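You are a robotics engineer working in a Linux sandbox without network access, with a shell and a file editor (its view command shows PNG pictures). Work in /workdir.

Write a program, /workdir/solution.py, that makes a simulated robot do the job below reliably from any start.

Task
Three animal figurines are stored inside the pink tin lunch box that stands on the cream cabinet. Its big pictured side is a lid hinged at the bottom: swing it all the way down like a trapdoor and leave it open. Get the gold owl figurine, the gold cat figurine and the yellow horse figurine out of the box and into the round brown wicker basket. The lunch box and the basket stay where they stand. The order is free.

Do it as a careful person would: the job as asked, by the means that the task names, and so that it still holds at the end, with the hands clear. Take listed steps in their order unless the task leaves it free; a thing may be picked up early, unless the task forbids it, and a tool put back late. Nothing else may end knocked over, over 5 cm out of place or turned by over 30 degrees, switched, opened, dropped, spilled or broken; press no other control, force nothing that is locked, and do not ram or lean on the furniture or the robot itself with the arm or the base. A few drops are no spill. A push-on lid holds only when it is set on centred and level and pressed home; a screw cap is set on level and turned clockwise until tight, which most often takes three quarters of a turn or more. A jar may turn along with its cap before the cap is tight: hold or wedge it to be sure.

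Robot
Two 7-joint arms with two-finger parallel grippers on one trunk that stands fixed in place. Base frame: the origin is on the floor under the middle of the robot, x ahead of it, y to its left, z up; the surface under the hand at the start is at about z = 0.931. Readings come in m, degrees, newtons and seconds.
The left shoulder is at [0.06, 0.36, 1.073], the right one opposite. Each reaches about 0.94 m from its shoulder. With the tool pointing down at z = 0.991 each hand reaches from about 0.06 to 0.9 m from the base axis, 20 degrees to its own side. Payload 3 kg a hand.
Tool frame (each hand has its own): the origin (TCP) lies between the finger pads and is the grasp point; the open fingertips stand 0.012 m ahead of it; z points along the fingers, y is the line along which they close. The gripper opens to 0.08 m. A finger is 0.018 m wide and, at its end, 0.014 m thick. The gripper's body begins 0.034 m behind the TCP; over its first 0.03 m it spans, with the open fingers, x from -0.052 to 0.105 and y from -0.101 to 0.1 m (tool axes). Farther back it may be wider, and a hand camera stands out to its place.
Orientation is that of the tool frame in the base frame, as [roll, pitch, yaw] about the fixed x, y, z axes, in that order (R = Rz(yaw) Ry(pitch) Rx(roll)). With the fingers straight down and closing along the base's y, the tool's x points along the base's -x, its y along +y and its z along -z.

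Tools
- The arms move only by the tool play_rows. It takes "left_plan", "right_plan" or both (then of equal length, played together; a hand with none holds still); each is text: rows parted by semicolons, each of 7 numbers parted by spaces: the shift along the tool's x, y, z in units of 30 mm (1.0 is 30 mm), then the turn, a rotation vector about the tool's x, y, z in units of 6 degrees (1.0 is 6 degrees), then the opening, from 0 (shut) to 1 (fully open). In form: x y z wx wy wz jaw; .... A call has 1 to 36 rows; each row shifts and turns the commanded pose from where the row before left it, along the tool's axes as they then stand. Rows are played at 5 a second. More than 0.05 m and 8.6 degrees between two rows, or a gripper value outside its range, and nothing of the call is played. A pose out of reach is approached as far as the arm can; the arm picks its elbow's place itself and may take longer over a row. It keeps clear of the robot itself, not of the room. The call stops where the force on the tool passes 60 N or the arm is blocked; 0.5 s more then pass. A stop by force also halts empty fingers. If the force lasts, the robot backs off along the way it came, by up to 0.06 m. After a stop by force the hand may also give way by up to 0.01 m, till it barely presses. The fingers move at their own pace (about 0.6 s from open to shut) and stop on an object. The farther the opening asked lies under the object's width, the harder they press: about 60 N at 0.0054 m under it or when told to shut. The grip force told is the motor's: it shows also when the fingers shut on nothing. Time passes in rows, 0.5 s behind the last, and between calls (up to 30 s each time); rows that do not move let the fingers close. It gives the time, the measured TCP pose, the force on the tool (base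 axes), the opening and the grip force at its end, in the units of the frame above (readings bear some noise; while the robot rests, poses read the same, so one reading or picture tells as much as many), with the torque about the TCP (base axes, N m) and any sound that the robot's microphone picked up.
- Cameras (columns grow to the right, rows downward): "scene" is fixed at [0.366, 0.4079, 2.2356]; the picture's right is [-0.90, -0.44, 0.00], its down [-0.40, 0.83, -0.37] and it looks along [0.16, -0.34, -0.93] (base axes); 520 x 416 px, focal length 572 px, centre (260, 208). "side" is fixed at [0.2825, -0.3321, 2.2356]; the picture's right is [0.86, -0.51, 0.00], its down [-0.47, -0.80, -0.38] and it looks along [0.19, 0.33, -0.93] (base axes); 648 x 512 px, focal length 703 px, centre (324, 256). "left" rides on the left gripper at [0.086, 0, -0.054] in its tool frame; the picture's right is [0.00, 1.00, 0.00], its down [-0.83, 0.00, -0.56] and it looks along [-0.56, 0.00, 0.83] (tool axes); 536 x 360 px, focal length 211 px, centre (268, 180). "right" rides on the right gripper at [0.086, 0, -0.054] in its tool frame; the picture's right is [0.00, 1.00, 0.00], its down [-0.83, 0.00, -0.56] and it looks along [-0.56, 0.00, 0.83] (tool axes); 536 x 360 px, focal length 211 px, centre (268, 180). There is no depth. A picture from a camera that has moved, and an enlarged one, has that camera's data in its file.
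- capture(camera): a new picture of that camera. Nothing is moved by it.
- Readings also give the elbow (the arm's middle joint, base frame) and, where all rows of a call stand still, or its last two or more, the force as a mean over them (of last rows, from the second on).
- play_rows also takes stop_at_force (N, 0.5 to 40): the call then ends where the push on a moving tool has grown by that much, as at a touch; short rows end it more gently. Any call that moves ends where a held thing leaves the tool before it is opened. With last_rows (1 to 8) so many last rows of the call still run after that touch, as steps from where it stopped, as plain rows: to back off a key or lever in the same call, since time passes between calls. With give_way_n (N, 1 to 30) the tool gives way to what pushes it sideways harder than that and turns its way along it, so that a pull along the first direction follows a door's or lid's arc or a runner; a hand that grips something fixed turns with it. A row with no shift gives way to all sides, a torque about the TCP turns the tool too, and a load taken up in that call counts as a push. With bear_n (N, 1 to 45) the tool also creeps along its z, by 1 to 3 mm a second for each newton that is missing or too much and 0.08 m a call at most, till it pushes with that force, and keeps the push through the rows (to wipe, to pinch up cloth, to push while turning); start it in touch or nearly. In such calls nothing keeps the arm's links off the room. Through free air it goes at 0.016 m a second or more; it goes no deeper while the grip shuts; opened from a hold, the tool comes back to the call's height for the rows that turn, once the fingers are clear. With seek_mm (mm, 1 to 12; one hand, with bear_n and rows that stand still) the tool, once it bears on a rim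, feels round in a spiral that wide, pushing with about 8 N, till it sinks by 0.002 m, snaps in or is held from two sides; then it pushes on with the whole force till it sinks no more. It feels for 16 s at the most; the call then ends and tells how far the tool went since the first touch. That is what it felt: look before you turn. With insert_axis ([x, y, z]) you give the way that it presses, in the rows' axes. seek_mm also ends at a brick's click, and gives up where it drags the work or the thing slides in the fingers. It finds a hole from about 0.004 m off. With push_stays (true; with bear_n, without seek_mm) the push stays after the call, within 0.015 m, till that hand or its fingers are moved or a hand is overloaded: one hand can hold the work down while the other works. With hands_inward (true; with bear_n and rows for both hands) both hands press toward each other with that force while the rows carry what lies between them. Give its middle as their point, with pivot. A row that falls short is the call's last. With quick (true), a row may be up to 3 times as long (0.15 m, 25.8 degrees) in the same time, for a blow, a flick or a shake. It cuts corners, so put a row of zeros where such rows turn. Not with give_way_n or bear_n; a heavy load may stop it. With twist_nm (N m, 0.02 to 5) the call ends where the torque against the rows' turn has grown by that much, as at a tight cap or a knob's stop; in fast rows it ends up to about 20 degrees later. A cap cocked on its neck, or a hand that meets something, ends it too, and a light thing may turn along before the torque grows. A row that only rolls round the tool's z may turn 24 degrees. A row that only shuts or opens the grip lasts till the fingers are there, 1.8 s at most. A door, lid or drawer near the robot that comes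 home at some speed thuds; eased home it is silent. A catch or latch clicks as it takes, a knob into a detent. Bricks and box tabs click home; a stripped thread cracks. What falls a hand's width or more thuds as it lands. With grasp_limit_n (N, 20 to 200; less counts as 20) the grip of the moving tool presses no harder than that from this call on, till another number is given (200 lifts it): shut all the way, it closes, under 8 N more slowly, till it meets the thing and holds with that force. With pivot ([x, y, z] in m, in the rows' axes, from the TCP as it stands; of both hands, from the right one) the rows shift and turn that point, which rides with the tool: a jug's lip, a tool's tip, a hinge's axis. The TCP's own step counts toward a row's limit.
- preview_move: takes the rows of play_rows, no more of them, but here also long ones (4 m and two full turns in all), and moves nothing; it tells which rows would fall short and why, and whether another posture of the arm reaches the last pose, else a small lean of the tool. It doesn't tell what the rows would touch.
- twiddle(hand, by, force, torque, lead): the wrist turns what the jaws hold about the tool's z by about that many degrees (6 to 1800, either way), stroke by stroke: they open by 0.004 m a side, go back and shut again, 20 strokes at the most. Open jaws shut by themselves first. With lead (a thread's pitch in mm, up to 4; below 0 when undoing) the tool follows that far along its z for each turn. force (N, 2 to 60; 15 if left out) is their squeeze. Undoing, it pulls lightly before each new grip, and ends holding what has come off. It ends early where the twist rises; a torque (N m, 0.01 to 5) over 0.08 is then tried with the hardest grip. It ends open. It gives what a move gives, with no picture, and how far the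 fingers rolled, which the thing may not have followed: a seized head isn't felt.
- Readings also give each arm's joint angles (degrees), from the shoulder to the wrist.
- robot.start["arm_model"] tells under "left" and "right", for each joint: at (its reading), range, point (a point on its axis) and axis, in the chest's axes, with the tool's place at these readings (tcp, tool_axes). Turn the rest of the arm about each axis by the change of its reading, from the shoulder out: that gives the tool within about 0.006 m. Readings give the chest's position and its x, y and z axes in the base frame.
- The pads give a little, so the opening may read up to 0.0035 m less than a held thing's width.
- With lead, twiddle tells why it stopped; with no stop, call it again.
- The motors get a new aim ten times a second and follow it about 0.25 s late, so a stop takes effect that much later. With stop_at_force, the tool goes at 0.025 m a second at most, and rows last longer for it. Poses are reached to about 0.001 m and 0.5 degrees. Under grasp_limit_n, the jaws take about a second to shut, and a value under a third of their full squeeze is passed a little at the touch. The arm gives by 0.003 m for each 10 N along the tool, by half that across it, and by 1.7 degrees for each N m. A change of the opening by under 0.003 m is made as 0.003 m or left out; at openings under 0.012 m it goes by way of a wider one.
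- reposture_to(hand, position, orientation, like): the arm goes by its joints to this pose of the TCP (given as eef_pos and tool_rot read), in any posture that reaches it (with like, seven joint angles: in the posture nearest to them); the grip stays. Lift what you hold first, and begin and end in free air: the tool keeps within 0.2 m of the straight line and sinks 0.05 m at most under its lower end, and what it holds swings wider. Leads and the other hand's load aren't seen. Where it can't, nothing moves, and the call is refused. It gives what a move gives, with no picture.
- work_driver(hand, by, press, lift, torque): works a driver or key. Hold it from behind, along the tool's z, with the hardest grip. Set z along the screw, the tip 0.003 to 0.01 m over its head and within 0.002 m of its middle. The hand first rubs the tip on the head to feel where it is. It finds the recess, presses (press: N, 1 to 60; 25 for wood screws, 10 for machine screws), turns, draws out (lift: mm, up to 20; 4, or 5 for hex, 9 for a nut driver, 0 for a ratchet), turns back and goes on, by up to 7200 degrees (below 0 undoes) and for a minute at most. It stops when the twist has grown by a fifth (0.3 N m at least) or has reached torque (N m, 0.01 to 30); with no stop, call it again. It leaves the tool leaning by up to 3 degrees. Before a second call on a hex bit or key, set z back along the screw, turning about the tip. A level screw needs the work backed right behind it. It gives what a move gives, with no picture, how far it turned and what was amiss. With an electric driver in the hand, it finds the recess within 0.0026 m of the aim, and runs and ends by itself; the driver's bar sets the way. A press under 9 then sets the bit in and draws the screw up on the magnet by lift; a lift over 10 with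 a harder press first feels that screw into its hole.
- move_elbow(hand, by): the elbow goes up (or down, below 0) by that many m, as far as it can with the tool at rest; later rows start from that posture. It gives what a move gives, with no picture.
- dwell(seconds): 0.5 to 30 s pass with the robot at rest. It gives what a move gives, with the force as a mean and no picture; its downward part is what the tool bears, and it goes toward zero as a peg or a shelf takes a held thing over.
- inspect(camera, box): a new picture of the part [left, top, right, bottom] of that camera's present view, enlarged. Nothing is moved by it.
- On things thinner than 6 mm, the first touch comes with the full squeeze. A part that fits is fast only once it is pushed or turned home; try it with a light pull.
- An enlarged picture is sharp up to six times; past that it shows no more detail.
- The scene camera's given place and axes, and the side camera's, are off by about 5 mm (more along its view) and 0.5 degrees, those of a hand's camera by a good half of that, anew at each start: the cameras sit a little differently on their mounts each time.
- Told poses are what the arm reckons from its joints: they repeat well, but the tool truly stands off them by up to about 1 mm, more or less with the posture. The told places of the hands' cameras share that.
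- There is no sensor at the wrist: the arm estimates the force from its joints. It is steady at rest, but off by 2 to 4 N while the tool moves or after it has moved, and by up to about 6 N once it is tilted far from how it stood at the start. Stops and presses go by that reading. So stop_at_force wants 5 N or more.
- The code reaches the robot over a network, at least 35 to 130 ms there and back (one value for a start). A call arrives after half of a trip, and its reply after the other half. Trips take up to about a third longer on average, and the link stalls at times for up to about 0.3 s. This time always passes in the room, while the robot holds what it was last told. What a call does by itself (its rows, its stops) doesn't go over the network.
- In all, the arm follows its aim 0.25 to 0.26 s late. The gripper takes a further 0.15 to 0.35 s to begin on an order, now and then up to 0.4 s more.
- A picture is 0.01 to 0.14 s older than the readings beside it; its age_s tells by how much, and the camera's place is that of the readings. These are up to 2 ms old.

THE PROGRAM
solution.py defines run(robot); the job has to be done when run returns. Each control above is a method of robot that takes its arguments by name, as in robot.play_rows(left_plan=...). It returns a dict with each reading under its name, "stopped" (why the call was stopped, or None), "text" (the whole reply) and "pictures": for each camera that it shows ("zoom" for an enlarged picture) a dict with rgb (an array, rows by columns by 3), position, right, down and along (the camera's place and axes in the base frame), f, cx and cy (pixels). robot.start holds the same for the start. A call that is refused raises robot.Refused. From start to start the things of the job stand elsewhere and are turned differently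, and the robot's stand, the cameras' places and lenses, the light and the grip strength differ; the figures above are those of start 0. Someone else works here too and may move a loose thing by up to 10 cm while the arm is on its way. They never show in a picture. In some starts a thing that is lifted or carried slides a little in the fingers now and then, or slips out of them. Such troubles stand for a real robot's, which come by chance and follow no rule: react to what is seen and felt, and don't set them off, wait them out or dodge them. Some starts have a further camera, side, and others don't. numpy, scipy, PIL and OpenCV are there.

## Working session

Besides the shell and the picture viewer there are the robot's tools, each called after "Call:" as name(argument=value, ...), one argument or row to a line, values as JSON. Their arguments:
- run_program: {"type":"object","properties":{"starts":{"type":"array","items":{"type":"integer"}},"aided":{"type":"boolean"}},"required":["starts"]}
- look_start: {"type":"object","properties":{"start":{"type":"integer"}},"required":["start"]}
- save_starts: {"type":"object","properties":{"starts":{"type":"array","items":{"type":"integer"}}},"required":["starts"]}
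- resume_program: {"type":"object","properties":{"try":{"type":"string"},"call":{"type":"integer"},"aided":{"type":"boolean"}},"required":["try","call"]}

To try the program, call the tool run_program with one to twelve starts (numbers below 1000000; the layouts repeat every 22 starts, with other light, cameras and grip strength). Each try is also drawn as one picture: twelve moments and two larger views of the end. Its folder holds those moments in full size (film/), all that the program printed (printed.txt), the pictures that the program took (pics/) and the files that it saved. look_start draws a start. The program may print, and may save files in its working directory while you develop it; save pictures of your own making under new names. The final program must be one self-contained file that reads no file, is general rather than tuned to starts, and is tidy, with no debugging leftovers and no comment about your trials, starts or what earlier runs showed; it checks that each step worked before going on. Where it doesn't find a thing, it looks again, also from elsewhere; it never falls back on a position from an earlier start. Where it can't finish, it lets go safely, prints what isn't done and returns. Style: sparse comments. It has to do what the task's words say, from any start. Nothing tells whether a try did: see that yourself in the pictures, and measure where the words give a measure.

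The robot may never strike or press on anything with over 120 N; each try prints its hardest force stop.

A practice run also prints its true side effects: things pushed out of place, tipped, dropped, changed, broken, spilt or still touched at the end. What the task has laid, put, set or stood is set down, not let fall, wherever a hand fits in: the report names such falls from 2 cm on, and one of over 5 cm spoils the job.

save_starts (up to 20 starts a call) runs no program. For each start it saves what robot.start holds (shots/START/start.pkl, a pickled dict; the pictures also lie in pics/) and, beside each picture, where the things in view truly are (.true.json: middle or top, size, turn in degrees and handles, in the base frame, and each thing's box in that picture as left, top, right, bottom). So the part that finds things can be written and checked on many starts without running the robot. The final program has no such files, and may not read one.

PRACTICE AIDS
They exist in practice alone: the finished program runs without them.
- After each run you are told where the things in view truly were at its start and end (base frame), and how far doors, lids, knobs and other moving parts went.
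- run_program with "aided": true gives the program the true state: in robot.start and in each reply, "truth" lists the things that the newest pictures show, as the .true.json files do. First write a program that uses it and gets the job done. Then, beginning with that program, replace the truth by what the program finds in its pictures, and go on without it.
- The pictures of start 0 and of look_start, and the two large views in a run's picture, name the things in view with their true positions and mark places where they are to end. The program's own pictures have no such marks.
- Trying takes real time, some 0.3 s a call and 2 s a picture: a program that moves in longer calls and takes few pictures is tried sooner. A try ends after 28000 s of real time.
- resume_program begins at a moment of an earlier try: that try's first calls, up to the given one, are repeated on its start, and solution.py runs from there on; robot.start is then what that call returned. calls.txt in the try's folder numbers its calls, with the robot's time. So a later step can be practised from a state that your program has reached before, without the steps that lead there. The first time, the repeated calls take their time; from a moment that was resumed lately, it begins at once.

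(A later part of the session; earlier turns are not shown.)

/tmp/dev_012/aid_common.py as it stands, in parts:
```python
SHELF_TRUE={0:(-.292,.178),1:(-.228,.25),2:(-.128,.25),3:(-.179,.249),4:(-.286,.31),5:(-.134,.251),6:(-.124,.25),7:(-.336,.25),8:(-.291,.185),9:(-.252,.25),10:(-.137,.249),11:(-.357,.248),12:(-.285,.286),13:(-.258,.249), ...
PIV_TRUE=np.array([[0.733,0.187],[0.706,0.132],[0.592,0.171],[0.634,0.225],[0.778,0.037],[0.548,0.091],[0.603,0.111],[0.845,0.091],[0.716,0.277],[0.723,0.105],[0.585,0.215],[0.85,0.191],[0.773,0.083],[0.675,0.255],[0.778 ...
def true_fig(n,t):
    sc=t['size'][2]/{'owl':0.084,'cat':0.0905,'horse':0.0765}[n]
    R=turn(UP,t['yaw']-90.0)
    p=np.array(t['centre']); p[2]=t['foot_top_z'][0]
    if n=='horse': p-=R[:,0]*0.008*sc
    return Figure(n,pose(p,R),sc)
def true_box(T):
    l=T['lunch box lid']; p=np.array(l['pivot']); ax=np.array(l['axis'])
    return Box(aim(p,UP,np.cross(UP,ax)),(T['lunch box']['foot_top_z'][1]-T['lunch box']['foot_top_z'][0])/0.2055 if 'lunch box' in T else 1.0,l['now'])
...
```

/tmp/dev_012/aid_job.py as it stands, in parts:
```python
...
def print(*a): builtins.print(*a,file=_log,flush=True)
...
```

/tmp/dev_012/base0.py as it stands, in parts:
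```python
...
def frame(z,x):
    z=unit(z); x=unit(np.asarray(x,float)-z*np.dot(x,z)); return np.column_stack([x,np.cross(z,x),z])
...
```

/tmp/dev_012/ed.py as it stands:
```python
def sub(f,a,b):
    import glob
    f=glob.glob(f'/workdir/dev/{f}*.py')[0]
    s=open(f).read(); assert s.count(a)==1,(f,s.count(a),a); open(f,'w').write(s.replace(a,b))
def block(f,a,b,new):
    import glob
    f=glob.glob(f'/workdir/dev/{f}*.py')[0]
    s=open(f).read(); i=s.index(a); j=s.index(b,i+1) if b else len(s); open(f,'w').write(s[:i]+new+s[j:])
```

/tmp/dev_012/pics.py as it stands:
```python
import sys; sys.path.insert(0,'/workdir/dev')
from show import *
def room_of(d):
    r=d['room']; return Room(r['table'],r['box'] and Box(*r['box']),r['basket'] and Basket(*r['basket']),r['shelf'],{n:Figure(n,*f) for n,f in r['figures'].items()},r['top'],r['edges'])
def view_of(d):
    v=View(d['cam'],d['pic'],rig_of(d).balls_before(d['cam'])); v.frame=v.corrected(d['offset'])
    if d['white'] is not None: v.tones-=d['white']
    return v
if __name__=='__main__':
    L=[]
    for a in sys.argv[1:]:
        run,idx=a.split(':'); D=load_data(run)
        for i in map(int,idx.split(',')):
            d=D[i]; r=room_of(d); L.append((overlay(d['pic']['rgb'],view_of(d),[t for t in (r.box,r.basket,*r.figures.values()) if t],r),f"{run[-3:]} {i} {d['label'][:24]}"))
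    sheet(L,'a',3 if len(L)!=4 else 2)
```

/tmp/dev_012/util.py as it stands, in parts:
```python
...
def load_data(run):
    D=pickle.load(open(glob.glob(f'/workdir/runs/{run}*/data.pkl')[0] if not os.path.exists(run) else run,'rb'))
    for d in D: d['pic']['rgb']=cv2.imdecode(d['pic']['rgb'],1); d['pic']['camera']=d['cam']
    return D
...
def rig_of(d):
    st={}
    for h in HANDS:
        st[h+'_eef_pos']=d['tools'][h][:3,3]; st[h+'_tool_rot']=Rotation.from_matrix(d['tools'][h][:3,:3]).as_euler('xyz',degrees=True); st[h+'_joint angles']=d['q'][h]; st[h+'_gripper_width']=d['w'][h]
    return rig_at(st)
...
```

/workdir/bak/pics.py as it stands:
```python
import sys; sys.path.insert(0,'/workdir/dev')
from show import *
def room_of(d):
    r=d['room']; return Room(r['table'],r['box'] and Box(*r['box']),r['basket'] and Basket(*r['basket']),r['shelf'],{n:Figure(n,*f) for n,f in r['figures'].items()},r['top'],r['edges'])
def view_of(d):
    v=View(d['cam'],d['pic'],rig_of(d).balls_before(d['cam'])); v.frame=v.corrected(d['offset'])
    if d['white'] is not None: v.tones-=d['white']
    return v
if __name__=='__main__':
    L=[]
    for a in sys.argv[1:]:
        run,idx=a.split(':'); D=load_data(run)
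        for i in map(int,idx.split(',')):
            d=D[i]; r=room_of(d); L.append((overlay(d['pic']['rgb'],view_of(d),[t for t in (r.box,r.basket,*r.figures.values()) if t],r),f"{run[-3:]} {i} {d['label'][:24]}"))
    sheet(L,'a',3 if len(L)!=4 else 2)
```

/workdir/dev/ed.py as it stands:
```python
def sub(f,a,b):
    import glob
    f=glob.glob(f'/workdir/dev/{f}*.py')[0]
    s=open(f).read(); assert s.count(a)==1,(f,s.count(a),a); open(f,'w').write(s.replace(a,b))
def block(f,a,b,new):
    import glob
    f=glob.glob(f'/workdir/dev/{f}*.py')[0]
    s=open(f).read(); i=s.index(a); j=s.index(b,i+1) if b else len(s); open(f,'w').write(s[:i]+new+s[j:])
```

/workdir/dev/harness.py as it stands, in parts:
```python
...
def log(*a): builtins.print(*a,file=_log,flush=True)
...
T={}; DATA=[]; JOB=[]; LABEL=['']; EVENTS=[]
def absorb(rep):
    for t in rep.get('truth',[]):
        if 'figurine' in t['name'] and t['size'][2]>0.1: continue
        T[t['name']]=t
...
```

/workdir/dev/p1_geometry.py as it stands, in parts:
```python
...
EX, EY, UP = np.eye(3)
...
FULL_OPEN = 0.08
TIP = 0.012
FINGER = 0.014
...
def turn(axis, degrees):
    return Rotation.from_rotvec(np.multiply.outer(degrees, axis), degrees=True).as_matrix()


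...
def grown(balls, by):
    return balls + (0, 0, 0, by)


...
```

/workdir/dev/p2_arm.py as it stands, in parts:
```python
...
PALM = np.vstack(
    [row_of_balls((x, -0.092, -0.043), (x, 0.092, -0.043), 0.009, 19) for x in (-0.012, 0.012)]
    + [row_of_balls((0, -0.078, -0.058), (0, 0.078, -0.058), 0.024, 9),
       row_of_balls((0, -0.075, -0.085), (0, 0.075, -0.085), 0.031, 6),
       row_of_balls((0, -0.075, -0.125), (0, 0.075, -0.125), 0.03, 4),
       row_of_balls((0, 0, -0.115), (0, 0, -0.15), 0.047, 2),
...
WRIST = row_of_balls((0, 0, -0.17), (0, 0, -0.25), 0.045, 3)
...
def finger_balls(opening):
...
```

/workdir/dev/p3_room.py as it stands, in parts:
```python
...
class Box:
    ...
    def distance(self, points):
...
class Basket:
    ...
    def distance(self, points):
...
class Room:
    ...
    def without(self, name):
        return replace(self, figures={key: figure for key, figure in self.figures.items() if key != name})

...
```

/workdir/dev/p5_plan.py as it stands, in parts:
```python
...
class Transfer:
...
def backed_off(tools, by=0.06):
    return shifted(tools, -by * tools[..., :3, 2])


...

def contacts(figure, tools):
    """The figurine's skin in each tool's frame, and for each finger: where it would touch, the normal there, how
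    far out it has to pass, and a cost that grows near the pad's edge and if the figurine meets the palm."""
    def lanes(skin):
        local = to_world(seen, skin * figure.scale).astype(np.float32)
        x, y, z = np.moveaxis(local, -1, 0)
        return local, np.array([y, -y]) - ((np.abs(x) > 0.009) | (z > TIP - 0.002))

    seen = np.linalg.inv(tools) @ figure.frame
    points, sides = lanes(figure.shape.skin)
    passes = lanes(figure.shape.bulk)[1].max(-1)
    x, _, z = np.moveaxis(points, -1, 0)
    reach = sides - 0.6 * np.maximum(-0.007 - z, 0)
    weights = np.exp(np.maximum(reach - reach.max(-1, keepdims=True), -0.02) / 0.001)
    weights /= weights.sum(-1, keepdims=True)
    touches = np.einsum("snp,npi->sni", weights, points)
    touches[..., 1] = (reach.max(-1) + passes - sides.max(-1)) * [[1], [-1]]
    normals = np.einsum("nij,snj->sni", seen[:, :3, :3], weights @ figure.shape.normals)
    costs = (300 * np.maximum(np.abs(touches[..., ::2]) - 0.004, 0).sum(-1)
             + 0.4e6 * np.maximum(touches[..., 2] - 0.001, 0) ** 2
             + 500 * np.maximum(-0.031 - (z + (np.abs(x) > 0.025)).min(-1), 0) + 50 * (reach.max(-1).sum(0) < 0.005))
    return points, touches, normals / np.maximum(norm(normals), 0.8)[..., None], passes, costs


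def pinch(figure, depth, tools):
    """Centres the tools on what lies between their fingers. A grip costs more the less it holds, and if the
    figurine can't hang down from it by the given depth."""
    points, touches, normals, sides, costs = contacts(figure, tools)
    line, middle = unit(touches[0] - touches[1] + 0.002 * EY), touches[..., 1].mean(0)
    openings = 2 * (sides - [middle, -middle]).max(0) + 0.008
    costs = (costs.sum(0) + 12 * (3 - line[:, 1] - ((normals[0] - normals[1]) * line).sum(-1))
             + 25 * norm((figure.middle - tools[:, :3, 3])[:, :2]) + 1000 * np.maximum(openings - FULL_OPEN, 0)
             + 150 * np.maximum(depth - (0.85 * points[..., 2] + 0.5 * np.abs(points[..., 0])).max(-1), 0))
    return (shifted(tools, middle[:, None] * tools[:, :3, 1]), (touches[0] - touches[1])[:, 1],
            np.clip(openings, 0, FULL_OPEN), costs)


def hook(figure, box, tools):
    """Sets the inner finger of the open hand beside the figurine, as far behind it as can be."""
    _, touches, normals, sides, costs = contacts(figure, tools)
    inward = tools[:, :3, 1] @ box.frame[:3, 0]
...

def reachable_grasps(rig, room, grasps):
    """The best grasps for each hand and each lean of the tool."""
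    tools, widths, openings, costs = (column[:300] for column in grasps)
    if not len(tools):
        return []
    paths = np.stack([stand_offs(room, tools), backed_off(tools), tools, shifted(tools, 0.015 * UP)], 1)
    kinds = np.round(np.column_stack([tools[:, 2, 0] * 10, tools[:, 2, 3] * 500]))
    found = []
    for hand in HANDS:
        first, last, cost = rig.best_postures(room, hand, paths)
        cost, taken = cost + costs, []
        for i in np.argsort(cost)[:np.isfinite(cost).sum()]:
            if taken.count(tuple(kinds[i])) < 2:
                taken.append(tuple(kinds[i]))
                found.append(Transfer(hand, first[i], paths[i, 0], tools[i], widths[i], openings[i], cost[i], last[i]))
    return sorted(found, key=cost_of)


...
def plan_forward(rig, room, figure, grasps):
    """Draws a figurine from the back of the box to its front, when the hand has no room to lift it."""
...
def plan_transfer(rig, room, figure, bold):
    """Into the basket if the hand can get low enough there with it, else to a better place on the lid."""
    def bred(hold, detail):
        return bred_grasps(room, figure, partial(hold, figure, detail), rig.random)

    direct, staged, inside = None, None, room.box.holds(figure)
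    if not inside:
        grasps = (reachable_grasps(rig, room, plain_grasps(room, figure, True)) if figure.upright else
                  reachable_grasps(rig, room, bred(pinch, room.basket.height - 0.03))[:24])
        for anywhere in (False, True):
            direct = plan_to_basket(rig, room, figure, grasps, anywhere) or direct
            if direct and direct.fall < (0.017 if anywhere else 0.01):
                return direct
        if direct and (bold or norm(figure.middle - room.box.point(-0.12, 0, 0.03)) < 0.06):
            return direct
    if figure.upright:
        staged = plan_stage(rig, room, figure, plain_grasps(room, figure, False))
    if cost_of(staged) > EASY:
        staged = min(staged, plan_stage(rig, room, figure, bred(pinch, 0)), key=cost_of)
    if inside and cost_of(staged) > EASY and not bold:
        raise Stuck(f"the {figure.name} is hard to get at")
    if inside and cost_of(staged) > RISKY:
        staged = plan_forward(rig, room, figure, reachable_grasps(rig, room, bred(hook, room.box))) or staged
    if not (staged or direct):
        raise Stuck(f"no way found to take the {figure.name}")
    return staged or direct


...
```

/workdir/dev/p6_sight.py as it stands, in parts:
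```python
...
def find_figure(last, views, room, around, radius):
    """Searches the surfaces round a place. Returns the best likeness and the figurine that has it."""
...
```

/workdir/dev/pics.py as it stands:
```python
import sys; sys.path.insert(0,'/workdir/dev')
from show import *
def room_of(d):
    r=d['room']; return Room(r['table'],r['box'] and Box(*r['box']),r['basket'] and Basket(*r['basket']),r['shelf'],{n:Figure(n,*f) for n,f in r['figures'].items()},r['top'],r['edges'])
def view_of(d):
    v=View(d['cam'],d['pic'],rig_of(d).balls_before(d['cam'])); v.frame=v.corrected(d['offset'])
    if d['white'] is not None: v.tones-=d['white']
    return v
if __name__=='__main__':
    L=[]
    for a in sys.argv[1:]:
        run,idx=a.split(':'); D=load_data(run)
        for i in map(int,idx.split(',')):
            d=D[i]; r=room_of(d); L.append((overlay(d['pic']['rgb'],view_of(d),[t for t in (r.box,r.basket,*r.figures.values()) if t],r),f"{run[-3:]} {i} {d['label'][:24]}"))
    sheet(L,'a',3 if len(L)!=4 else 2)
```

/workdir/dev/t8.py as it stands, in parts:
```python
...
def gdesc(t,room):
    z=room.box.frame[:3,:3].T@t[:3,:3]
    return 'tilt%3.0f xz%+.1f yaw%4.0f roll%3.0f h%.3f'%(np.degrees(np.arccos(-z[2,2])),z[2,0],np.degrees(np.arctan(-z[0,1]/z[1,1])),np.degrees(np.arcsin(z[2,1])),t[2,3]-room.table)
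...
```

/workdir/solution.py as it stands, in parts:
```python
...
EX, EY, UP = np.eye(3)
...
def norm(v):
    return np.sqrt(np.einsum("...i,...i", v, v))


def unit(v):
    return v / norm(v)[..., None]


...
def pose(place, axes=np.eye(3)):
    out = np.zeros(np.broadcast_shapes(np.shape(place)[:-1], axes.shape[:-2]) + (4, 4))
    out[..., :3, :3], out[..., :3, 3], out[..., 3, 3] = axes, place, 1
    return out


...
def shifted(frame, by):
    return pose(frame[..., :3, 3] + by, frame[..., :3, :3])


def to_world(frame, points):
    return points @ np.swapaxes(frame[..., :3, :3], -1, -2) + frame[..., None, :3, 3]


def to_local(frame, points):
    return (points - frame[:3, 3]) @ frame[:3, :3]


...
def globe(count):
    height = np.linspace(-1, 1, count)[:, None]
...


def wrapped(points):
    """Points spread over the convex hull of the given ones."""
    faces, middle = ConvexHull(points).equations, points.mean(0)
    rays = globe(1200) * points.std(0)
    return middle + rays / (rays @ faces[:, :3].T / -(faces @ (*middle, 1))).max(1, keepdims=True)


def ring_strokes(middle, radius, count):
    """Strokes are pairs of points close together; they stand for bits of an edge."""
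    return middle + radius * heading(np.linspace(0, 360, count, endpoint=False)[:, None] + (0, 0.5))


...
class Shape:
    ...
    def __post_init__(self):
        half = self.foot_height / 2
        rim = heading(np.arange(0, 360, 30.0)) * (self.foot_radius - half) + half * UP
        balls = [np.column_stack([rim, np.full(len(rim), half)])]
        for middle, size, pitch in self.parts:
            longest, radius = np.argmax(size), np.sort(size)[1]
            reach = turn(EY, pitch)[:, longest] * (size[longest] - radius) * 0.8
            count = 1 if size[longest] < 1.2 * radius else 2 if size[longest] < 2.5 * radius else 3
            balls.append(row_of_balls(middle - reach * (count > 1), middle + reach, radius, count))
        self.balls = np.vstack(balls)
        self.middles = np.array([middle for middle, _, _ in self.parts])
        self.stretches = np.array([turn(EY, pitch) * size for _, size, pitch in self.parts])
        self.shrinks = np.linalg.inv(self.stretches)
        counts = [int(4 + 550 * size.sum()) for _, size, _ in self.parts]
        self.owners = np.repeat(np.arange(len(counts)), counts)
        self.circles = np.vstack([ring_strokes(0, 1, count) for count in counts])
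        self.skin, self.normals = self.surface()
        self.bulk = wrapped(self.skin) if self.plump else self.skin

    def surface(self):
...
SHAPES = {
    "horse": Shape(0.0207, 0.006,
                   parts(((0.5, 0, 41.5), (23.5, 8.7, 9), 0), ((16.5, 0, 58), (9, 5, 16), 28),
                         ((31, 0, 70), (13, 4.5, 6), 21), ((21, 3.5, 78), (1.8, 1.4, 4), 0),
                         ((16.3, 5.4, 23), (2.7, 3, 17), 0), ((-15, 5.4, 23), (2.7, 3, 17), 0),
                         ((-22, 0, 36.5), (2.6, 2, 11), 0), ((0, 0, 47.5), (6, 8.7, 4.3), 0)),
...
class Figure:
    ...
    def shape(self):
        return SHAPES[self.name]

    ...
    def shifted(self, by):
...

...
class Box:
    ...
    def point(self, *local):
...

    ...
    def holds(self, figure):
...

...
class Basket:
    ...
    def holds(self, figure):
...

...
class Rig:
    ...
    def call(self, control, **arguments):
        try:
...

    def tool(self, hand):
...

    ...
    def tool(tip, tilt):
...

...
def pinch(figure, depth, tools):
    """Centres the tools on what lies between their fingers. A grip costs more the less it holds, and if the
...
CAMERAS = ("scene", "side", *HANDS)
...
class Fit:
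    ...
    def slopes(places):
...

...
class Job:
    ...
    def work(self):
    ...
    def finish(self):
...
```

```bash
cd /workdir && cp dev/p[0-9]*.py bak/ && python - <<'E'
import pickle,json
s=pickle.load(open('shots/0/start.pkl','rb'))
print(s.keys())
open('dev/x_resume.py','w').write('ARM_MODEL=%r\nCHEST=%r\n'%(s['arm_model'],{k:s[k] for k in ('chest position','chest axes')})+'''
class Resumed:
    def __init__(s,robot):
        s._r=robot; s.start={'arm_model':ARM_MODEL,**CHEST,**robot.start}; s.start['pictures']={}
        for c in CAMERAS:
            try: r=robot.capture(camera=c)
            except robot.Refused: continue
            absorb(r); pics=s.start['pictures']; s.start.update(r); s.start['pictures']={**pics,c:r['pictures'][c]}
    def __getattr__(s,n): return getattr(s._r,n)
def resumed_job(robot):
    job=Job(Resumed(robot)); room=job.room; job.rig.ncalls=0
    box=true_box(T); b=T['wicker basket']; z=b['foot_top_z'][0]; k=int(np.argmin(norm(PIV_TRUE-box.frame[:2,3])))
    room.table,room.box,room.basket=z,box,Basket(np.array([*b['centre'][:2],z]),b['size'][0]/2,b['size'][2])
    room.shelf=box.frame@pose(np.array([*SHELF_TRUE[k],0])); room.top=shifted(box.frame,-0.005*UP); room.edges=(SHELF_TRUE[k][0]-0.045,SHELF_TRUE[k][0]+0.495,SHELF_TRUE[k][1]-0.665)
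    for n in SHAPES:
        t=T.get(n+' figurine'); f=t and true_fig(n,t)
        if f and room.basket.holds(f): room.figures[n]=f
        else: job.watch.missing[n]=Figure(n,pose(box.point(0.03,0,0)))
    return job
def run(robot):
    try:
        job=resumed_job(robot)
        try: experiment(job)
        except Trouble as why: print('gave up',why)
        job.finish()
    except BaseException: log(traceback.format_exc()); raise
    finally: pickle.dump(DATA,open('data.pkl','wb')); builtins.print('events:',EVENTS,'cpu %.0f'%time.process_time())
def experiment(job): job.work()
def where(job,name,hand):
    job.rig.call('capture',camera=hand); b=true_box(T); t=T[name+' figurine']
    return 'box %s %s at %s yaw %s tilt %s'%(b.frame[:2,3],name,(to_local(b.frame,np.array(t['centre']))*1000).round(),t['yaw'],t['tilt'])
''')
open('build.sh','w').write('''#!/bin/bash
# ./build.sh [dev|<extra dev files>]
cd /workdir; cat dev/p[0-9]*.py > solution.py
if [ -n "$1" ]; then cat dev/aid_common.py dev/harness.py >> solution.py; for x in "$@"; do [ "$x" != dev ] && cat dev/$x.py >> solution.py; done; fi
python -c "import ast;ast.parse(open('solution.py').read())" && wc -l solution.py
''')
E
cat > /tmp/e.py <<'E'
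import sys; sys.path.insert(0,'/workdir/dev')
from ed import *
block('p1','def wrapped','def ring_strokes','''def wrapped(points):
    """Points spread over the convex hull of the given ones, and the normals there."""
    faces, middle = ConvexHull(points).equations, points.mean(0)
    rays = globe(1200) * points.std(0)
    nearness = rays @ faces[:, :3].T / -(faces @ (*middle, 1))
    return middle + rays / nearness.max(1, keepdims=True), faces[nearness.argmax(1), :3]


''')
sub('p3','''        self.bulk = wrapped(self.skin) if self.plump else self.skin
''','''        self.bulk, self.slopes = wrapped(self.skin) if self.plump else (self.skin, self.normals)
''')
E
python /tmp/e.py; cat > dev/t24.py <<'E'
from pics import *
# hull slopes of the grasps that were tried on lying or cornered figurines
for run in sorted(sum((glob.glob(f'/workdir/runs/{p}') for p in sys.argv[1:]),[])):
    if not os.path.exists(run+'/data.pkl'): continue
    D=pickle.load(open(run+'/data.pkl','rb')); L=open(run+'/log.txt').read().split('\n'); pic=None
    for i,l in enumerate(L):
        m=re.match(r'     pic (\d+) (\w+)',l)
        if m: pic=int(m[1]); cam=m[2]
        m=re.match(r'line_up (\w+) \d',l)
        if m:
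            n=m[1]; d=D[pic]; tool=d['tools'][cam].copy(); ws=[]; res='ok'
            for j in range(i+1,len(L)):
                mm=re.match(r'     #\d+ play . [\d.]+ \[(.*?)\] F .* w ([\d.]+)',L[j])
                if mm: ws.append(float(mm[2])); p=np.array(eval(mm[1]))
                if L[j].startswith('grip'): tool[:3,3]=p; k=len(ws)-1
                if 'TROUBLE' in L[j]: res=L[j][:5]+'!'+('slip' if 'left the tool' in L[j] else '')
                if L[j].startswith('carry') or 'TROUBLE' in L[j]: break
            f=room_of(d).figures[n]
            if ws[k]>0.07: continue
            seen=np.linalg.inv(tool)@f.frame; P=to_world(seen,f.shape.bulk*f.scale); N=f.shape.slopes@seen[:3,:3].T
            lane=np.array([P[:,1],-P[:,1]])-((np.abs(P[:,0])>0.009)|(P[:,2]>0.008)); a=lane.argmax(1)
            ang=np.degrees(np.arccos(np.abs(N[a,1]))); line=unit(P[a[0]]-P[a[1]]); wedge=np.degrees(np.arccos(np.clip(-N[a[0]]@N[a[1]],-1,1)))/2
            c=pinch(f,0,tool[None])[3][0]
            if not f.upright or res.startswith('grip') or (wedge>14 and n!='horse'): print(run[-11:],n,'up' if f.upright else 'ly','ang',ang.round(),'wedge %.0f line %.0f cost %.1f w %.1f>%.1f'%(wedge,np.degrees(np.arccos(line[1])),c,ws[k]*1000,ws[-1]*1000),res)
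E
cd dev; python t24.py '01[6-9]_*' '023_*'
```

```text
dict_keys(['stopped', 'text', 'clock', 'left_eef_pos', 'left_tool_rot', 'left_ft_force', 'left_wrist_torque', 'left_gripper_width', 'left_grasp_force', 'left_joint angles', 'left_elbow', 'right_eef_pos', 'right_tool_rot', 'right_ft_force', 'right_wrist_torque', 'right_gripper_width', 'right_grasp_force', 'right_joint angles', 'right_elbow', 'chest position', 'chest axes', 'pictures', 'arm_model'])
016_start60 cat up ang [ 5. 47.] wedge 24 line 9 cost 0.1 w 32.5>30.8 ok
016_start61 horse ly ang [68. 68.] wedge 90 line nan cost 164.6 w 25.8>25.8 grip !
016_start61 owl ly ang [11.  5.] wedge 7 line 14 cost 4.2 w 38.4>38.2 ok
016_start61 horse ly ang [4. 6.] wedge 2 line 12 cost 1.2 w 0.0>0.0 grip !
016_start61 horse ly ang [3. 3.] wedge 3 line 5 cost 0.8 w 0.0>0.0 grip !
016_start61 horse ly ang [17. 37.] wedge 14 line 8 cost 13.0 w 38.7>38.7 ok
016_start61 horse ly ang [3. 9.] wedge 6 line 3 cost 5.3 w 39.8>39.8 ok
016_start66 owl ly ang [6. 6.] wedge 5 line 7 cost 2.6 w 32.5>32.0 ok
016_start68 cat up ang [37.  5.] wedge 19 line 2 cost 0.2 w 34.7>23.9 carry!slip
017_start72 cat up ang [ 6. 48.] wedge 24 line 10 cost 0.1 w 31.0>28.7 ok
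017_start72 owl ly ang [5. 7.] wedge 6 line 5 cost 0.1 w 32.2>26.4 carry!slip
017_start72 owl ly ang [12.  0.] wedge 6 line 3 cost 0.3 w 32.2>32.2 ok
017_start72 owl ly ang [16. 15.] wedge 5 line 16 cost 2.5 w 41.8>41.5 ok
017_start75 horse ly ang [8. 9.] wedge 2 line 1 cost 3.4 w 42.0>41.2 ok
017_start75 cat up ang [20.  8.] wedge 14 line 12 cost 0.2 w 33.6>31.5 carry!
017_start75 cat up ang [36.  7.] wedge 19 line 12 cost 0.1 w 31.3>31.3 ok
017_start79 cat ly ang [11. 20.] wedge 5 line 8 cost 2.2 w 52.2>52.2 grip !
017_start79 cat ly ang [ 1. 16.] wedge 9 line 7 cost 1.3 w 29.7>29.7 ok
017_start79 cat ly ang [13.  6.] wedge 5 line 11 cost 3.1 w 47.4>46.5 ok
017_start81 cat up ang [36.  5.] wedge 19 line 2 cost 0.1 w 33.0>31.8 ok
018_start83 cat up ang [19.  4.] wedge 11 line 4 cost 1.6 w 1.9>1.9 grip !
018_start83 cat up ang [ 6. 45.] wedge 21 line 18 cost 5.8 w 20.8>19.2 ok
018_start84 cat ly ang [7. 5.] wedge 5 line 1 cost 1.9 w 42.6>40.7 ok
018_start86 cat up ang [36.  7.] wedge 19 line 12 cost 0.1 w 30.1>29.4 ok
018_start86 owl ly ang [9. 4.] wedge 4 line 4 cost 0.6 w 33.3>31.7 ok
018_start89 cat up ang [27. 20.] wedge 22 line 2 cost 3.0 w 32.0>30.3 ok
018_start90 cat up ang [37.  9.] wedge 23 line 1 cost 3.5 w 31.2>31.0 ok
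018_start91 cat up ang [21.  8.] wedge 14 line 9 cost 1.8 w 28.1>28.1 ok
019_start83 cat up ang [27. 19.] wedge 17 line 9 cost 1.3 w 29.4>29.4 ok
019_start89 cat up ang [ 9. 30.] wedge 16 line 8 cost 0.1 w 33.2>0.0 carry!slip
019_start93 cat up ang [34. 16.] wedge 13 line 23 cost 0.6 w 0.0>0.0 grip !
019_start93 cat up ang [ 8. 27.] wedge 17 line 4 cost 0.1 w 0.0>0.0 grip !
019_start94 cat up ang [39.  6.] wedge 22 line 12 cost 0.1 w 29.4>29.4 ok
019_start95 horse ly ang [21. 18.] wedge 2 line 7 cost 3.3 w 40.6>40.6 ok
019_start95 horse ly ang [ 4. 86.] wedge 45 line 66 cost 2.4 w 6.4>6.1 ok
019_start95 horse ly ang [1. 4.] wedge 2 line 7 cost 4.8 w 39.0>39.0 ok
019_start96 cat up ang [39.  9.] wedge 19 line 16 cost 0.1 w 29.0>28.7 ok
019_start97 cat up ang [ 5. 30.] wedge 17 line 7 cost 0.2 w 31.8>31.5 ok
019_start97 owl ly ang [ 3. 15.] wedge 9 line 7 cost 1.8 w 34.8>29.0 carry!slip
019_start97 owl ly ang [10. 14.] wedge 2 line 17 cost 2.8 w 41.5>41.5 ok
019_start98 cat up ang [ 7. 23.] wedge 14 line 7 cost 3.7 w 29.2>29.0 ok
23_start102 cat ly ang [32. 54.] wedge 43 line 1 cost 12.4 w 7.7>7.7 grip !
23_start102 cat ly ang [49. 33.] wedge 41 line 7 cost 5.6 w 8.3>8.3 grip !
23_start103 cat up ang [37.  7.] wedge 22 line 9 cost 0.1 w 30.0>30.0 ok
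23_start104 cat up ang [ 7. 37.] wedge 22 line 9 cost 0.1 w 29.0>29.0 ok
23_start105 cat ly ang [18. 13.] wedge 6 line 7 cost 7.9 w 44.2>44.2 ok
23_start105 cat ly ang [22. 10.] wedge 7 line 13 cost 2.0 w 44.7>34.7 carry!slip
23_start105 cat ly ang [20.  4.] wedge 12 line 5 cost 0.9 w 29.5>29.5 ok
23_start106 cat up ang [37.  7.] wedge 22 line 9 cost 0.1 w 29.5>29.3 ok
23_start108 cat up ang [37.  7.] wedge 22 line 9 cost 0.1 w 30.1>29.9 ok
23_start112 cat up ang [37.  7.] wedge 22 line 9 cost 0.1 w 30.4>30.4 ok/workdir/dev/p1_geometry.py:45: RuntimeWarning: invalid value encountered in divide
  return v / norm(v)[..., None]
```

```bash
cd /workdir && cat > /tmp/e.py <<'E'
import sys; sys.path.insert(0,'/workdir/dev')
from ed import *
block('p5','def contacts','def reachable_grasps','''def contacts(figure, tools):
    """The figurine's skin in each tool's frame, and for each finger: where it would touch, the normal there, how
    far out it has to pass, and a cost that grows near the pad's edge, on a slope and if the palm is met."""
    def touching(skin, normals):
        points = to_world(seen, skin * figure.scale).astype(np.float32)
        x, y, z = np.moveaxis(points, -1, 0)
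        sides = np.array([y, -y]) - ((np.abs(x) > 0.009) | (z > TIP - 0.002))
        reach = sides - 0.6 * np.maximum(-0.007 - z, 0)
        weights = np.exp(np.maximum(reach - reach.max(-1, keepdims=True), -0.02) / 0.001)
        weights /= weights.sum(-1, keepdims=True)
        touches = np.einsum("snp,npi->sni", weights, points)
        touches[..., 1] = reach.max(-1) * [[1], [-1]]
        normals = np.einsum("nij,snj->sni", seen[:, :3, :3], weights @ normals)
        return points, touches, normals / np.maximum(norm(normals), 0.8)[..., None], sides.max(-1)

    seen = np.linalg.inv(tools) @ figure.frame
    points, touches, normals, sides = touching(figure.shape.skin, figure.shape.normals)
    _, _, slopes, passes = touching(figure.shape.bulk, figure.shape.slopes)
    nearest = (points[..., 2] + (np.abs(points[..., 0]) > 0.025)).min(-1)
    costs = (300 * np.maximum(np.abs(touches[..., ::2]) - 0.004, 0).sum(-1)
             + 0.4e6 * np.maximum(touches[..., 2] - 0.001, 0) ** 2 + 80 * np.maximum(0.94 - np.abs(slopes[..., 1]), 0)
             + 500 * np.maximum(-0.031 - nearest, 0) + 50 * (touches[0, :, 1] - touches[1, :, 1] < 0.005))
    touches[..., 1] += (passes - sides) * [[1], [-1]]
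    return points, touches, normals, passes, costs


def pinch(figure, depth, tools, _openings):
    """Centres the tools on what lies between their fingers. A grip costs more the less it holds, and if the
    figurine can't hang down from it by the given depth."""
    points, touches, normals, sides, costs = contacts(figure, tools)
    line, middle = unit(touches[0] - touches[1] + 0.002 * EY), touches[..., 1].mean(0)
    openings = 2 * (sides - [middle, -middle]).max(0) + 0.008
    costs = (costs.sum(0) + 12 * (3 - line[:, 1] - ((normals[0] - normals[1]) * line).sum(-1))
             + 25 * norm((figure.middle - tools[:, :3, 3])[:, :2]) + 1000 * np.maximum(openings - FULL_OPEN, 0)
             + 150 * np.maximum(depth - (0.85 * points[..., 2] + 0.5 * np.abs(points[..., 0])).max(-1), 0))
    return (shifted(tools, middle[:, None] * tools[:, :3, 1]), (touches[0] - touches[1])[:, 1],
            np.clip(openings, 0, FULL_OPEN), costs)


def hook(figure, box, tools, openings):
    """Sets the finger that is nearer to the figurine behind it, as squarely and as deep as can be."""
    inward = box.frame[:3, 0] @ tools[:, :3, :3] * (1, 1, 0)
    way, side = unit(inward), np.sign(((figure.middle - tools[:, :3, 3]) * tools[:, :3, 1]).sum(-1))
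    fingers = tools @ pose(np.outer(side * (openings + FINGER) / 2, EY),
                           turn(UP, np.degrees(np.arctan2(-way[:, 0], way[:, 1]))))
    touches, _, sides, costs = (both[0] for both in contacts(figure, fingers)[1:])
    costs = (costs + 14 * (1 - norm(inward)) + 300 * np.maximum(touches[:, 2] + 0.006, 0)
             + 60 * np.abs((figure.middle - fingers[:, :3, 3]) @ box.frame[:3, 1]))
    behind = sides + 0.003 + np.abs(way) @ (0.009, FINGER / 2, 0)
    return tools @ pose(behind[:, None] * way), 0 * openings, openings, costs


def bred_grasps(room, figure, fitted, random):
    """Holds of any kind, bred from random ones, for a figurine that lies or stands in a corner."""
    def rated(tools, openings):
        tools, widths, openings, costs = fitted(tools, np.clip(openings, 0.012, FULL_OPEN))
        ways = np.stack([shifted(tools, 0.003 * UP), *(backed_off(tools, by) for by in (0, 0.02, 0.05))], 1)
        opened = hand[:, :3] + openings[:, None, None, None] / 2 * np.outer(sides, EY)
        gaps = room.distance(to_world(ways, opened)) - hand[:, 3]
        least = gaps.min((1, 2))
        costs += 8 * np.clip(1 - least / 0.006, 0, 1.5) ** 2 + 100 * np.maximum(0.001 - gaps, 0).sum((1, 2))
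        return [tools, widths, openings, costs, least]

    def elite(columns, count):
        order = np.argsort(columns[3])
        kinds = np.round(columns[0][order, :3] * (2, 0, 14, 50))
        return [column[order[np.sort(np.unique(kinds, axis=0, return_index=True)[1])[:count]]] for column in columns]

    count, hand = 3000, np.vstack([PALM, finger_balls(0), grown(WRIST, 0.012)])
    sides = np.sign(hand[:, 1]) * (np.arange(len(hand)) >= len(PALM))
    yaws = random.uniform(-1, 1, count) * (70 if room.box.holds(figure) else 180)
    axes = (room.box.frame[:3, :3] @ turn(UP, yaws) @ turn(EY, random.uniform(90, 180, count))
            @ turn(UP, random.normal(0, 15, count) + random.choice((0, 180), count)))
    places = to_world(figure.frame, random.choice(figure.shape.skin * figure.scale, count))
    best = rated(pose(places, axes), random.uniform(0, FULL_OPEN, count))
    for count, step in zip(np.geomspace(600, 200, 30).astype(int), np.geomspace(1, 0.25, 30)):
        best = elite(best, count)
        parents = (len(best[0]) * random.random(450) ** 1.5).astype(int)
        noise = random.normal(0, step, (len(parents), 7))
        children = rated(best[0][parents] @ pose(0.003 * noise[:, :3], turn(noise[:, 3:6], 7)),
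                         best[2][parents] + 0.006 * noise[:, 6])
        best = [np.concatenate(pair) for pair in zip(best, children)]
    best = elite(best, 300)
    keep = [i for i in np.argsort(best[3]) if best[4][i] > 0 and best[3][i] < 16]
    return [column[keep] for column in best[:4]]


''')
sub('p5','''    def bred(hold, detail):
        return bred_grasps(room, figure, partial(hold, figure, detail), rig.random)
''','''    def pinches(depth):
        return bred_grasps(room.without(figure.name), figure, partial(pinch, figure, depth), rig.random)
''')
sub('p5','bred(pinch, room.basket.height - 0.03)','pinches(room.basket.height - 0.03)')
sub('p5','bred(pinch, 0)','pinches(0)')
sub('p5','''        staged = plan_forward(rig, room, figure, reachable_grasps(rig, room, bred(hook, room.box))) or staged
''','''        hooks = bred_grasps(room, figure, partial(hook, figure, room.box), rig.random)
        staged = plan_forward(rig, room, figure, reachable_grasps(rig, room, hooks)) or staged
''')
E
python /tmp/e.py; cd dev; sed -i 's/\(pinch([a-z],0,[][a-zA-Z0-9.]*\[None\]\))/\1,0)/' t*.py; cat > t25.py <<'E'
from pics import *
from t8 import gdesc
import time
run,i,name=sys.argv[1].split(':'); d=load_data(run)[int(i)]; room=room_of(d); rig=rig_of(d)
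if name not in room.figures:
    D=load_data(run); V=[view_of(D[j]) for j in eval(sys.argv[2])]
    s,f=find_figure(Figure(name,pose(room.box.point(.03,0,0))),V,room,room.box.point(.02,0,.04),0.11); room.figures[name]=f; print(s)
f=room.figures[name]; pickle.dump((f.frame,f.scale),open('/tmp/fig.pkl','wb'))
print(to_local(room.box.frame,f.middle),room.box.frame[:3,:3].T@f.frame[:3,2])
for kind in ('pinch','hook'):
    t0=time.time()
    G=bred_grasps(room,f,partial(hook,f,room.box),rig.random) if kind=='hook' else bred_grasps(room.without(name),f,partial(pinch,f,0),rig.random)
    print(kind,len(G[0]),'%.1fs'%(time.time()-t0))
    for k in range(0,len(G[0]),max(1,len(G[0])//6)): print('  ',gdesc(G[0][k],room),to_local(room.box.frame,G[0][k][:3,3]).round(3),'w %.4f o %.4f c %.1f'%(G[1][k],G[2][k],G[3][k]))
    R=reachable_grasps(rig,room,G)
    for t in R[:6]: print(' R',t.hand,gdesc(t.grasp,room),to_local(room.box.frame,t.grasp[:3,3]).round(3),'o %.4f c %.1f'%(t.opening,t.cost),'slope %.0f'%np.degrees(np.arcsin(t.grasp[:3,2]@room.box.frame[:3,0])))
E
export OMP_NUM_THREADS=1; (python t25.py 023_start102:116:cat "[112,114]" >/tmp/a.txt 2>&1 & (python t25.py 023_start102:100:cat; python t25.py 019_start93:68:cat)  >/tmp/b.txt 2>&1; wait); cat /tmp/a.txt /tmp/b.txt
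```

```text
0.8808502472132776
[0.02   0.046  0.0166] [-0.0539  0.9796 -0.1938]
pinch 0 4.7s
hook 207 7.2s
   tilt 37 xz-0.6 yaw -13 roll 11 h0.033 [0.04  0.002 0.028] w 0.0000 o 0.0772 c 8.7
   tilt 83 xz+0.9 yaw   3 roll 21 h0.066 [0.032 0.025 0.061] w 0.0000 o 0.0297 c 12.9
   tilt 80 xz+1.0 yaw  -3 roll -5 h0.062 [0.022 0.052 0.057] w 0.0000 o 0.0190 c 13.2
   tilt 79 xz+0.9 yaw   4 roll 20 h0.064 [0.025 0.031 0.059] w 0.0000 o 0.0121 c 13.4
   tilt 75 xz+0.9 yaw  -9 roll-15 h0.065 [0.02  0.053 0.06 ] w 0.0000 o 0.0120 c 13.8
   tilt 81 xz+0.9 yaw  -9 roll-20 h0.067 [0.021 0.057 0.062] w 0.0000 o 0.0220 c 14.1
   tilt 79 xz+0.9 yaw  -2 roll 27 h0.066 [0.025 0.026 0.061] w 0.0000 o 0.0205 c 15.0
 R left tilt 37 xz-0.6 yaw -13 roll 11 h0.033 [0.04  0.002 0.028] o 0.0772 c 10.6 slope 37
 R left tilt 37 xz-0.6 yaw -10 roll 10 h0.033 [0.041 0.002 0.028] o 0.0779 c 10.9 slope 37
 R left tilt 37 xz-0.6 yaw -13 roll  9 h0.032 [ 0.041 -0.     0.027] o 0.0800 c 11.1 slope 37
 R right tilt 37 xz-0.6 yaw -13 roll 11 h0.033 [0.04  0.002 0.028] o 0.0772 c 11.3 slope 37
 R left tilt 38 xz-0.6 yaw -13 roll 10 h0.035 [0.041 0.001 0.03 ] o 0.0719 c 11.3 slope 38
 R right tilt 37 xz-0.6 yaw -10 roll 10 h0.033 [0.041 0.002 0.028] o 0.0779 c 11.6 slope 37
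[0.0382 0.0089 0.017 ] [ 0.7992  0.5677 -0.1975]
pinch 40 4.6s
   tilt 48 xz+0.6 yaw  39 roll 23 h0.037 [ 0.018 -0.     0.032] w 0.0458 o 0.0538 c 8.1
   tilt 51 xz+0.7 yaw  31 roll 22 h0.035 [ 0.015 -0.004  0.03 ] w 0.0472 o 0.0552 c 10.1
   tilt 42 xz-0.5 yaw  30 roll-23 h0.039 [ 0.016 -0.001  0.034] w 0.0460 o 0.0540 c 11.3
   tilt 53 xz+0.7 yaw  36 roll 24 h0.041 [0.015 0.    0.036] w 0.0445 o 0.0525 c 12.7
   tilt 45 xz+0.6 yaw  37 roll 26 h0.038 [ 0.015 -0.002  0.033] w 0.0462 o 0.0542 c 13.5
   tilt 37 xz-0.5 yaw  27 roll-16 h0.039 [ 0.016 -0.003  0.034] w 0.0469 o 0.0549 c 14.8
   tilt 48 xz+0.6 yaw  44 roll 24 h0.041 [0.015 0.001 0.036] w 0.0430 o 0.0510 c 15.7
 R left tilt 48 xz+0.6 yaw  39 roll 23 h0.037 [ 0.018 -0.     0.032] o 0.0538 c 8.5 slope 46
 R left tilt 46 xz+0.6 yaw  39 roll 25 h0.037 [ 0.016 -0.001  0.032] o 0.0539 c 9.3 slope 45
 R left tilt 47 xz+0.6 yaw  37 roll 24 h0.037 [ 0.015 -0.003  0.032] o 0.0542 c 9.4 slope 46
 R left tilt 38 xz-0.5 yaw  32 roll-19 h0.034 [ 0.015 -0.005  0.029] o 0.0554 c 9.6 slope 38
 R left tilt 42 xz-0.6 yaw  33 roll-21 h0.035 [ 0.016 -0.003  0.03 ] o 0.0549 c 10.1 slope 41
 R right tilt 38 xz-0.5 yaw  32 roll-19 h0.034 [ 0.015 -0.005  0.029] o 0.0554 c 10.2 slope 38
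hook 242 7.1s
   tilt 50 xz-0.7 yaw  -1 roll 20 h0.066 [0.034 0.01  0.061] w 0.0000 o 0.0155 c 6.7
   tilt 53 xz+0.7 yaw  41 roll 22 h0.040 [0.013 0.01  0.035] w 0.0000 o 0.0657 c 8.0
   tilt 49 xz-0.7 yaw -10 roll 14 h0.061 [0.042 0.001 0.056] w 0.0000 o 0.0224 c 8.7
   tilt 53 xz+0.7 yaw  41 roll 22 h0.039 [0.013 0.009 0.034] w 0.0000 o 0.0669 c 9.3
   tilt 57 xz-0.8 yaw   1 roll-22 h0.069 [ 0.032 -0.016  0.064] w 0.0000 o 0.0315 c 9.9
   tilt 48 xz-0.7 yaw  -1 roll 15 h0.067 [0.031 0.013 0.062] w 0.0000 o 0.0165 c 10.5
   tilt 51 xz-0.7 yaw   9 roll 13 h0.067 [0.028 0.016 0.062] w 0.0000 o 0.0227 c 15.5
 R left tilt 50 xz-0.7 yaw  -1 roll 20 h0.066 [0.034 0.01  0.061] o 0.0155 c 7.1 slope 47
 R left tilt 50 xz-0.7 yaw   2 roll 16 h0.066 [0.034 0.013 0.061] o 0.0209 c 7.1 slope 48
 R left tilt 52 xz-0.7 yaw  -1 roll 24 h0.067 [0.036 0.012 0.062] o 0.0202 c 7.4 slope 48
 R left tilt 52 xz-0.7 yaw   1 roll 15 h0.064 [0.033 0.009 0.059] o 0.0125 c 7.5 slope 50
 R left tilt 50 xz-0.7 yaw   2 roll 14 h0.065 [0.034 0.011 0.06 ] o 0.0151 c 7.5 slope 48
 R left tilt 54 xz-0.7 yaw  -1 roll 20 h0.067 [0.033 0.013 0.062] o 0.0203 c 7.7 slope 51
[ 0.0582 -0.0813  0.0352] [-0.0015  0.0011  1.    ]
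pinch 0 5.1s
hook 204 7.3s
   tilt 78 xz+0.9 yaw -40 roll-21 h0.084 [ 0.036 -0.1    0.079] w 0.0000 o 0.0658 c 7.7
   tilt 79 xz+0.9 yaw -34 roll-21 h0.084 [ 0.034 -0.102  0.079] w 0.0000 o 0.0678 c 9.8
   tilt 84 xz+1.0 yaw -29 roll -7 h0.092 [ 0.036 -0.102  0.087] w 0.0000 o 0.0630 c 11.6
   tilt 85 xz+1.0 yaw -28 roll-15 h0.101 [ 0.059 -0.057  0.096] w 0.0000 o 0.0131 c 13.2
   tilt 83 xz+1.0 yaw -26 roll-13 h0.102 [ 0.058 -0.055  0.097] w 0.0000 o 0.0187 c 14.2
   tilt 84 xz+0.9 yaw -41 roll-20 h0.084 [ 0.034 -0.095  0.079] w 0.0000 o 0.0645 c 15.1
 R right tilt 78 xz+0.9 yaw -40 roll-21 h0.084 [ 0.036 -0.1    0.079] o 0.0658 c 7.8 slope 53
 R right tilt 77 xz+0.9 yaw -41 roll-21 h0.084 [ 0.035 -0.1    0.079] o 0.0667 c 7.9 slope 52
 R right tilt 76 xz+1.0 yaw -39 roll -8 h0.093 [ 0.035 -0.102  0.088] o 0.0659 c 8.0 slope 50
 R right tilt 77 xz+1.0 yaw -40 roll -7 h0.093 [ 0.035 -0.101  0.088] o 0.0652 c 8.3 slope 50
 R right tilt 78 xz+0.9 yaw -41 roll-26 h0.079 [ 0.031 -0.101  0.074] o 0.0770 c 8.4 slope 53
 R right tilt 75 xz+0.9 yaw -38 roll-11 h0.091 [ 0.032 -0.103  0.086] o 0.0716 c 8.7 slope 53
```

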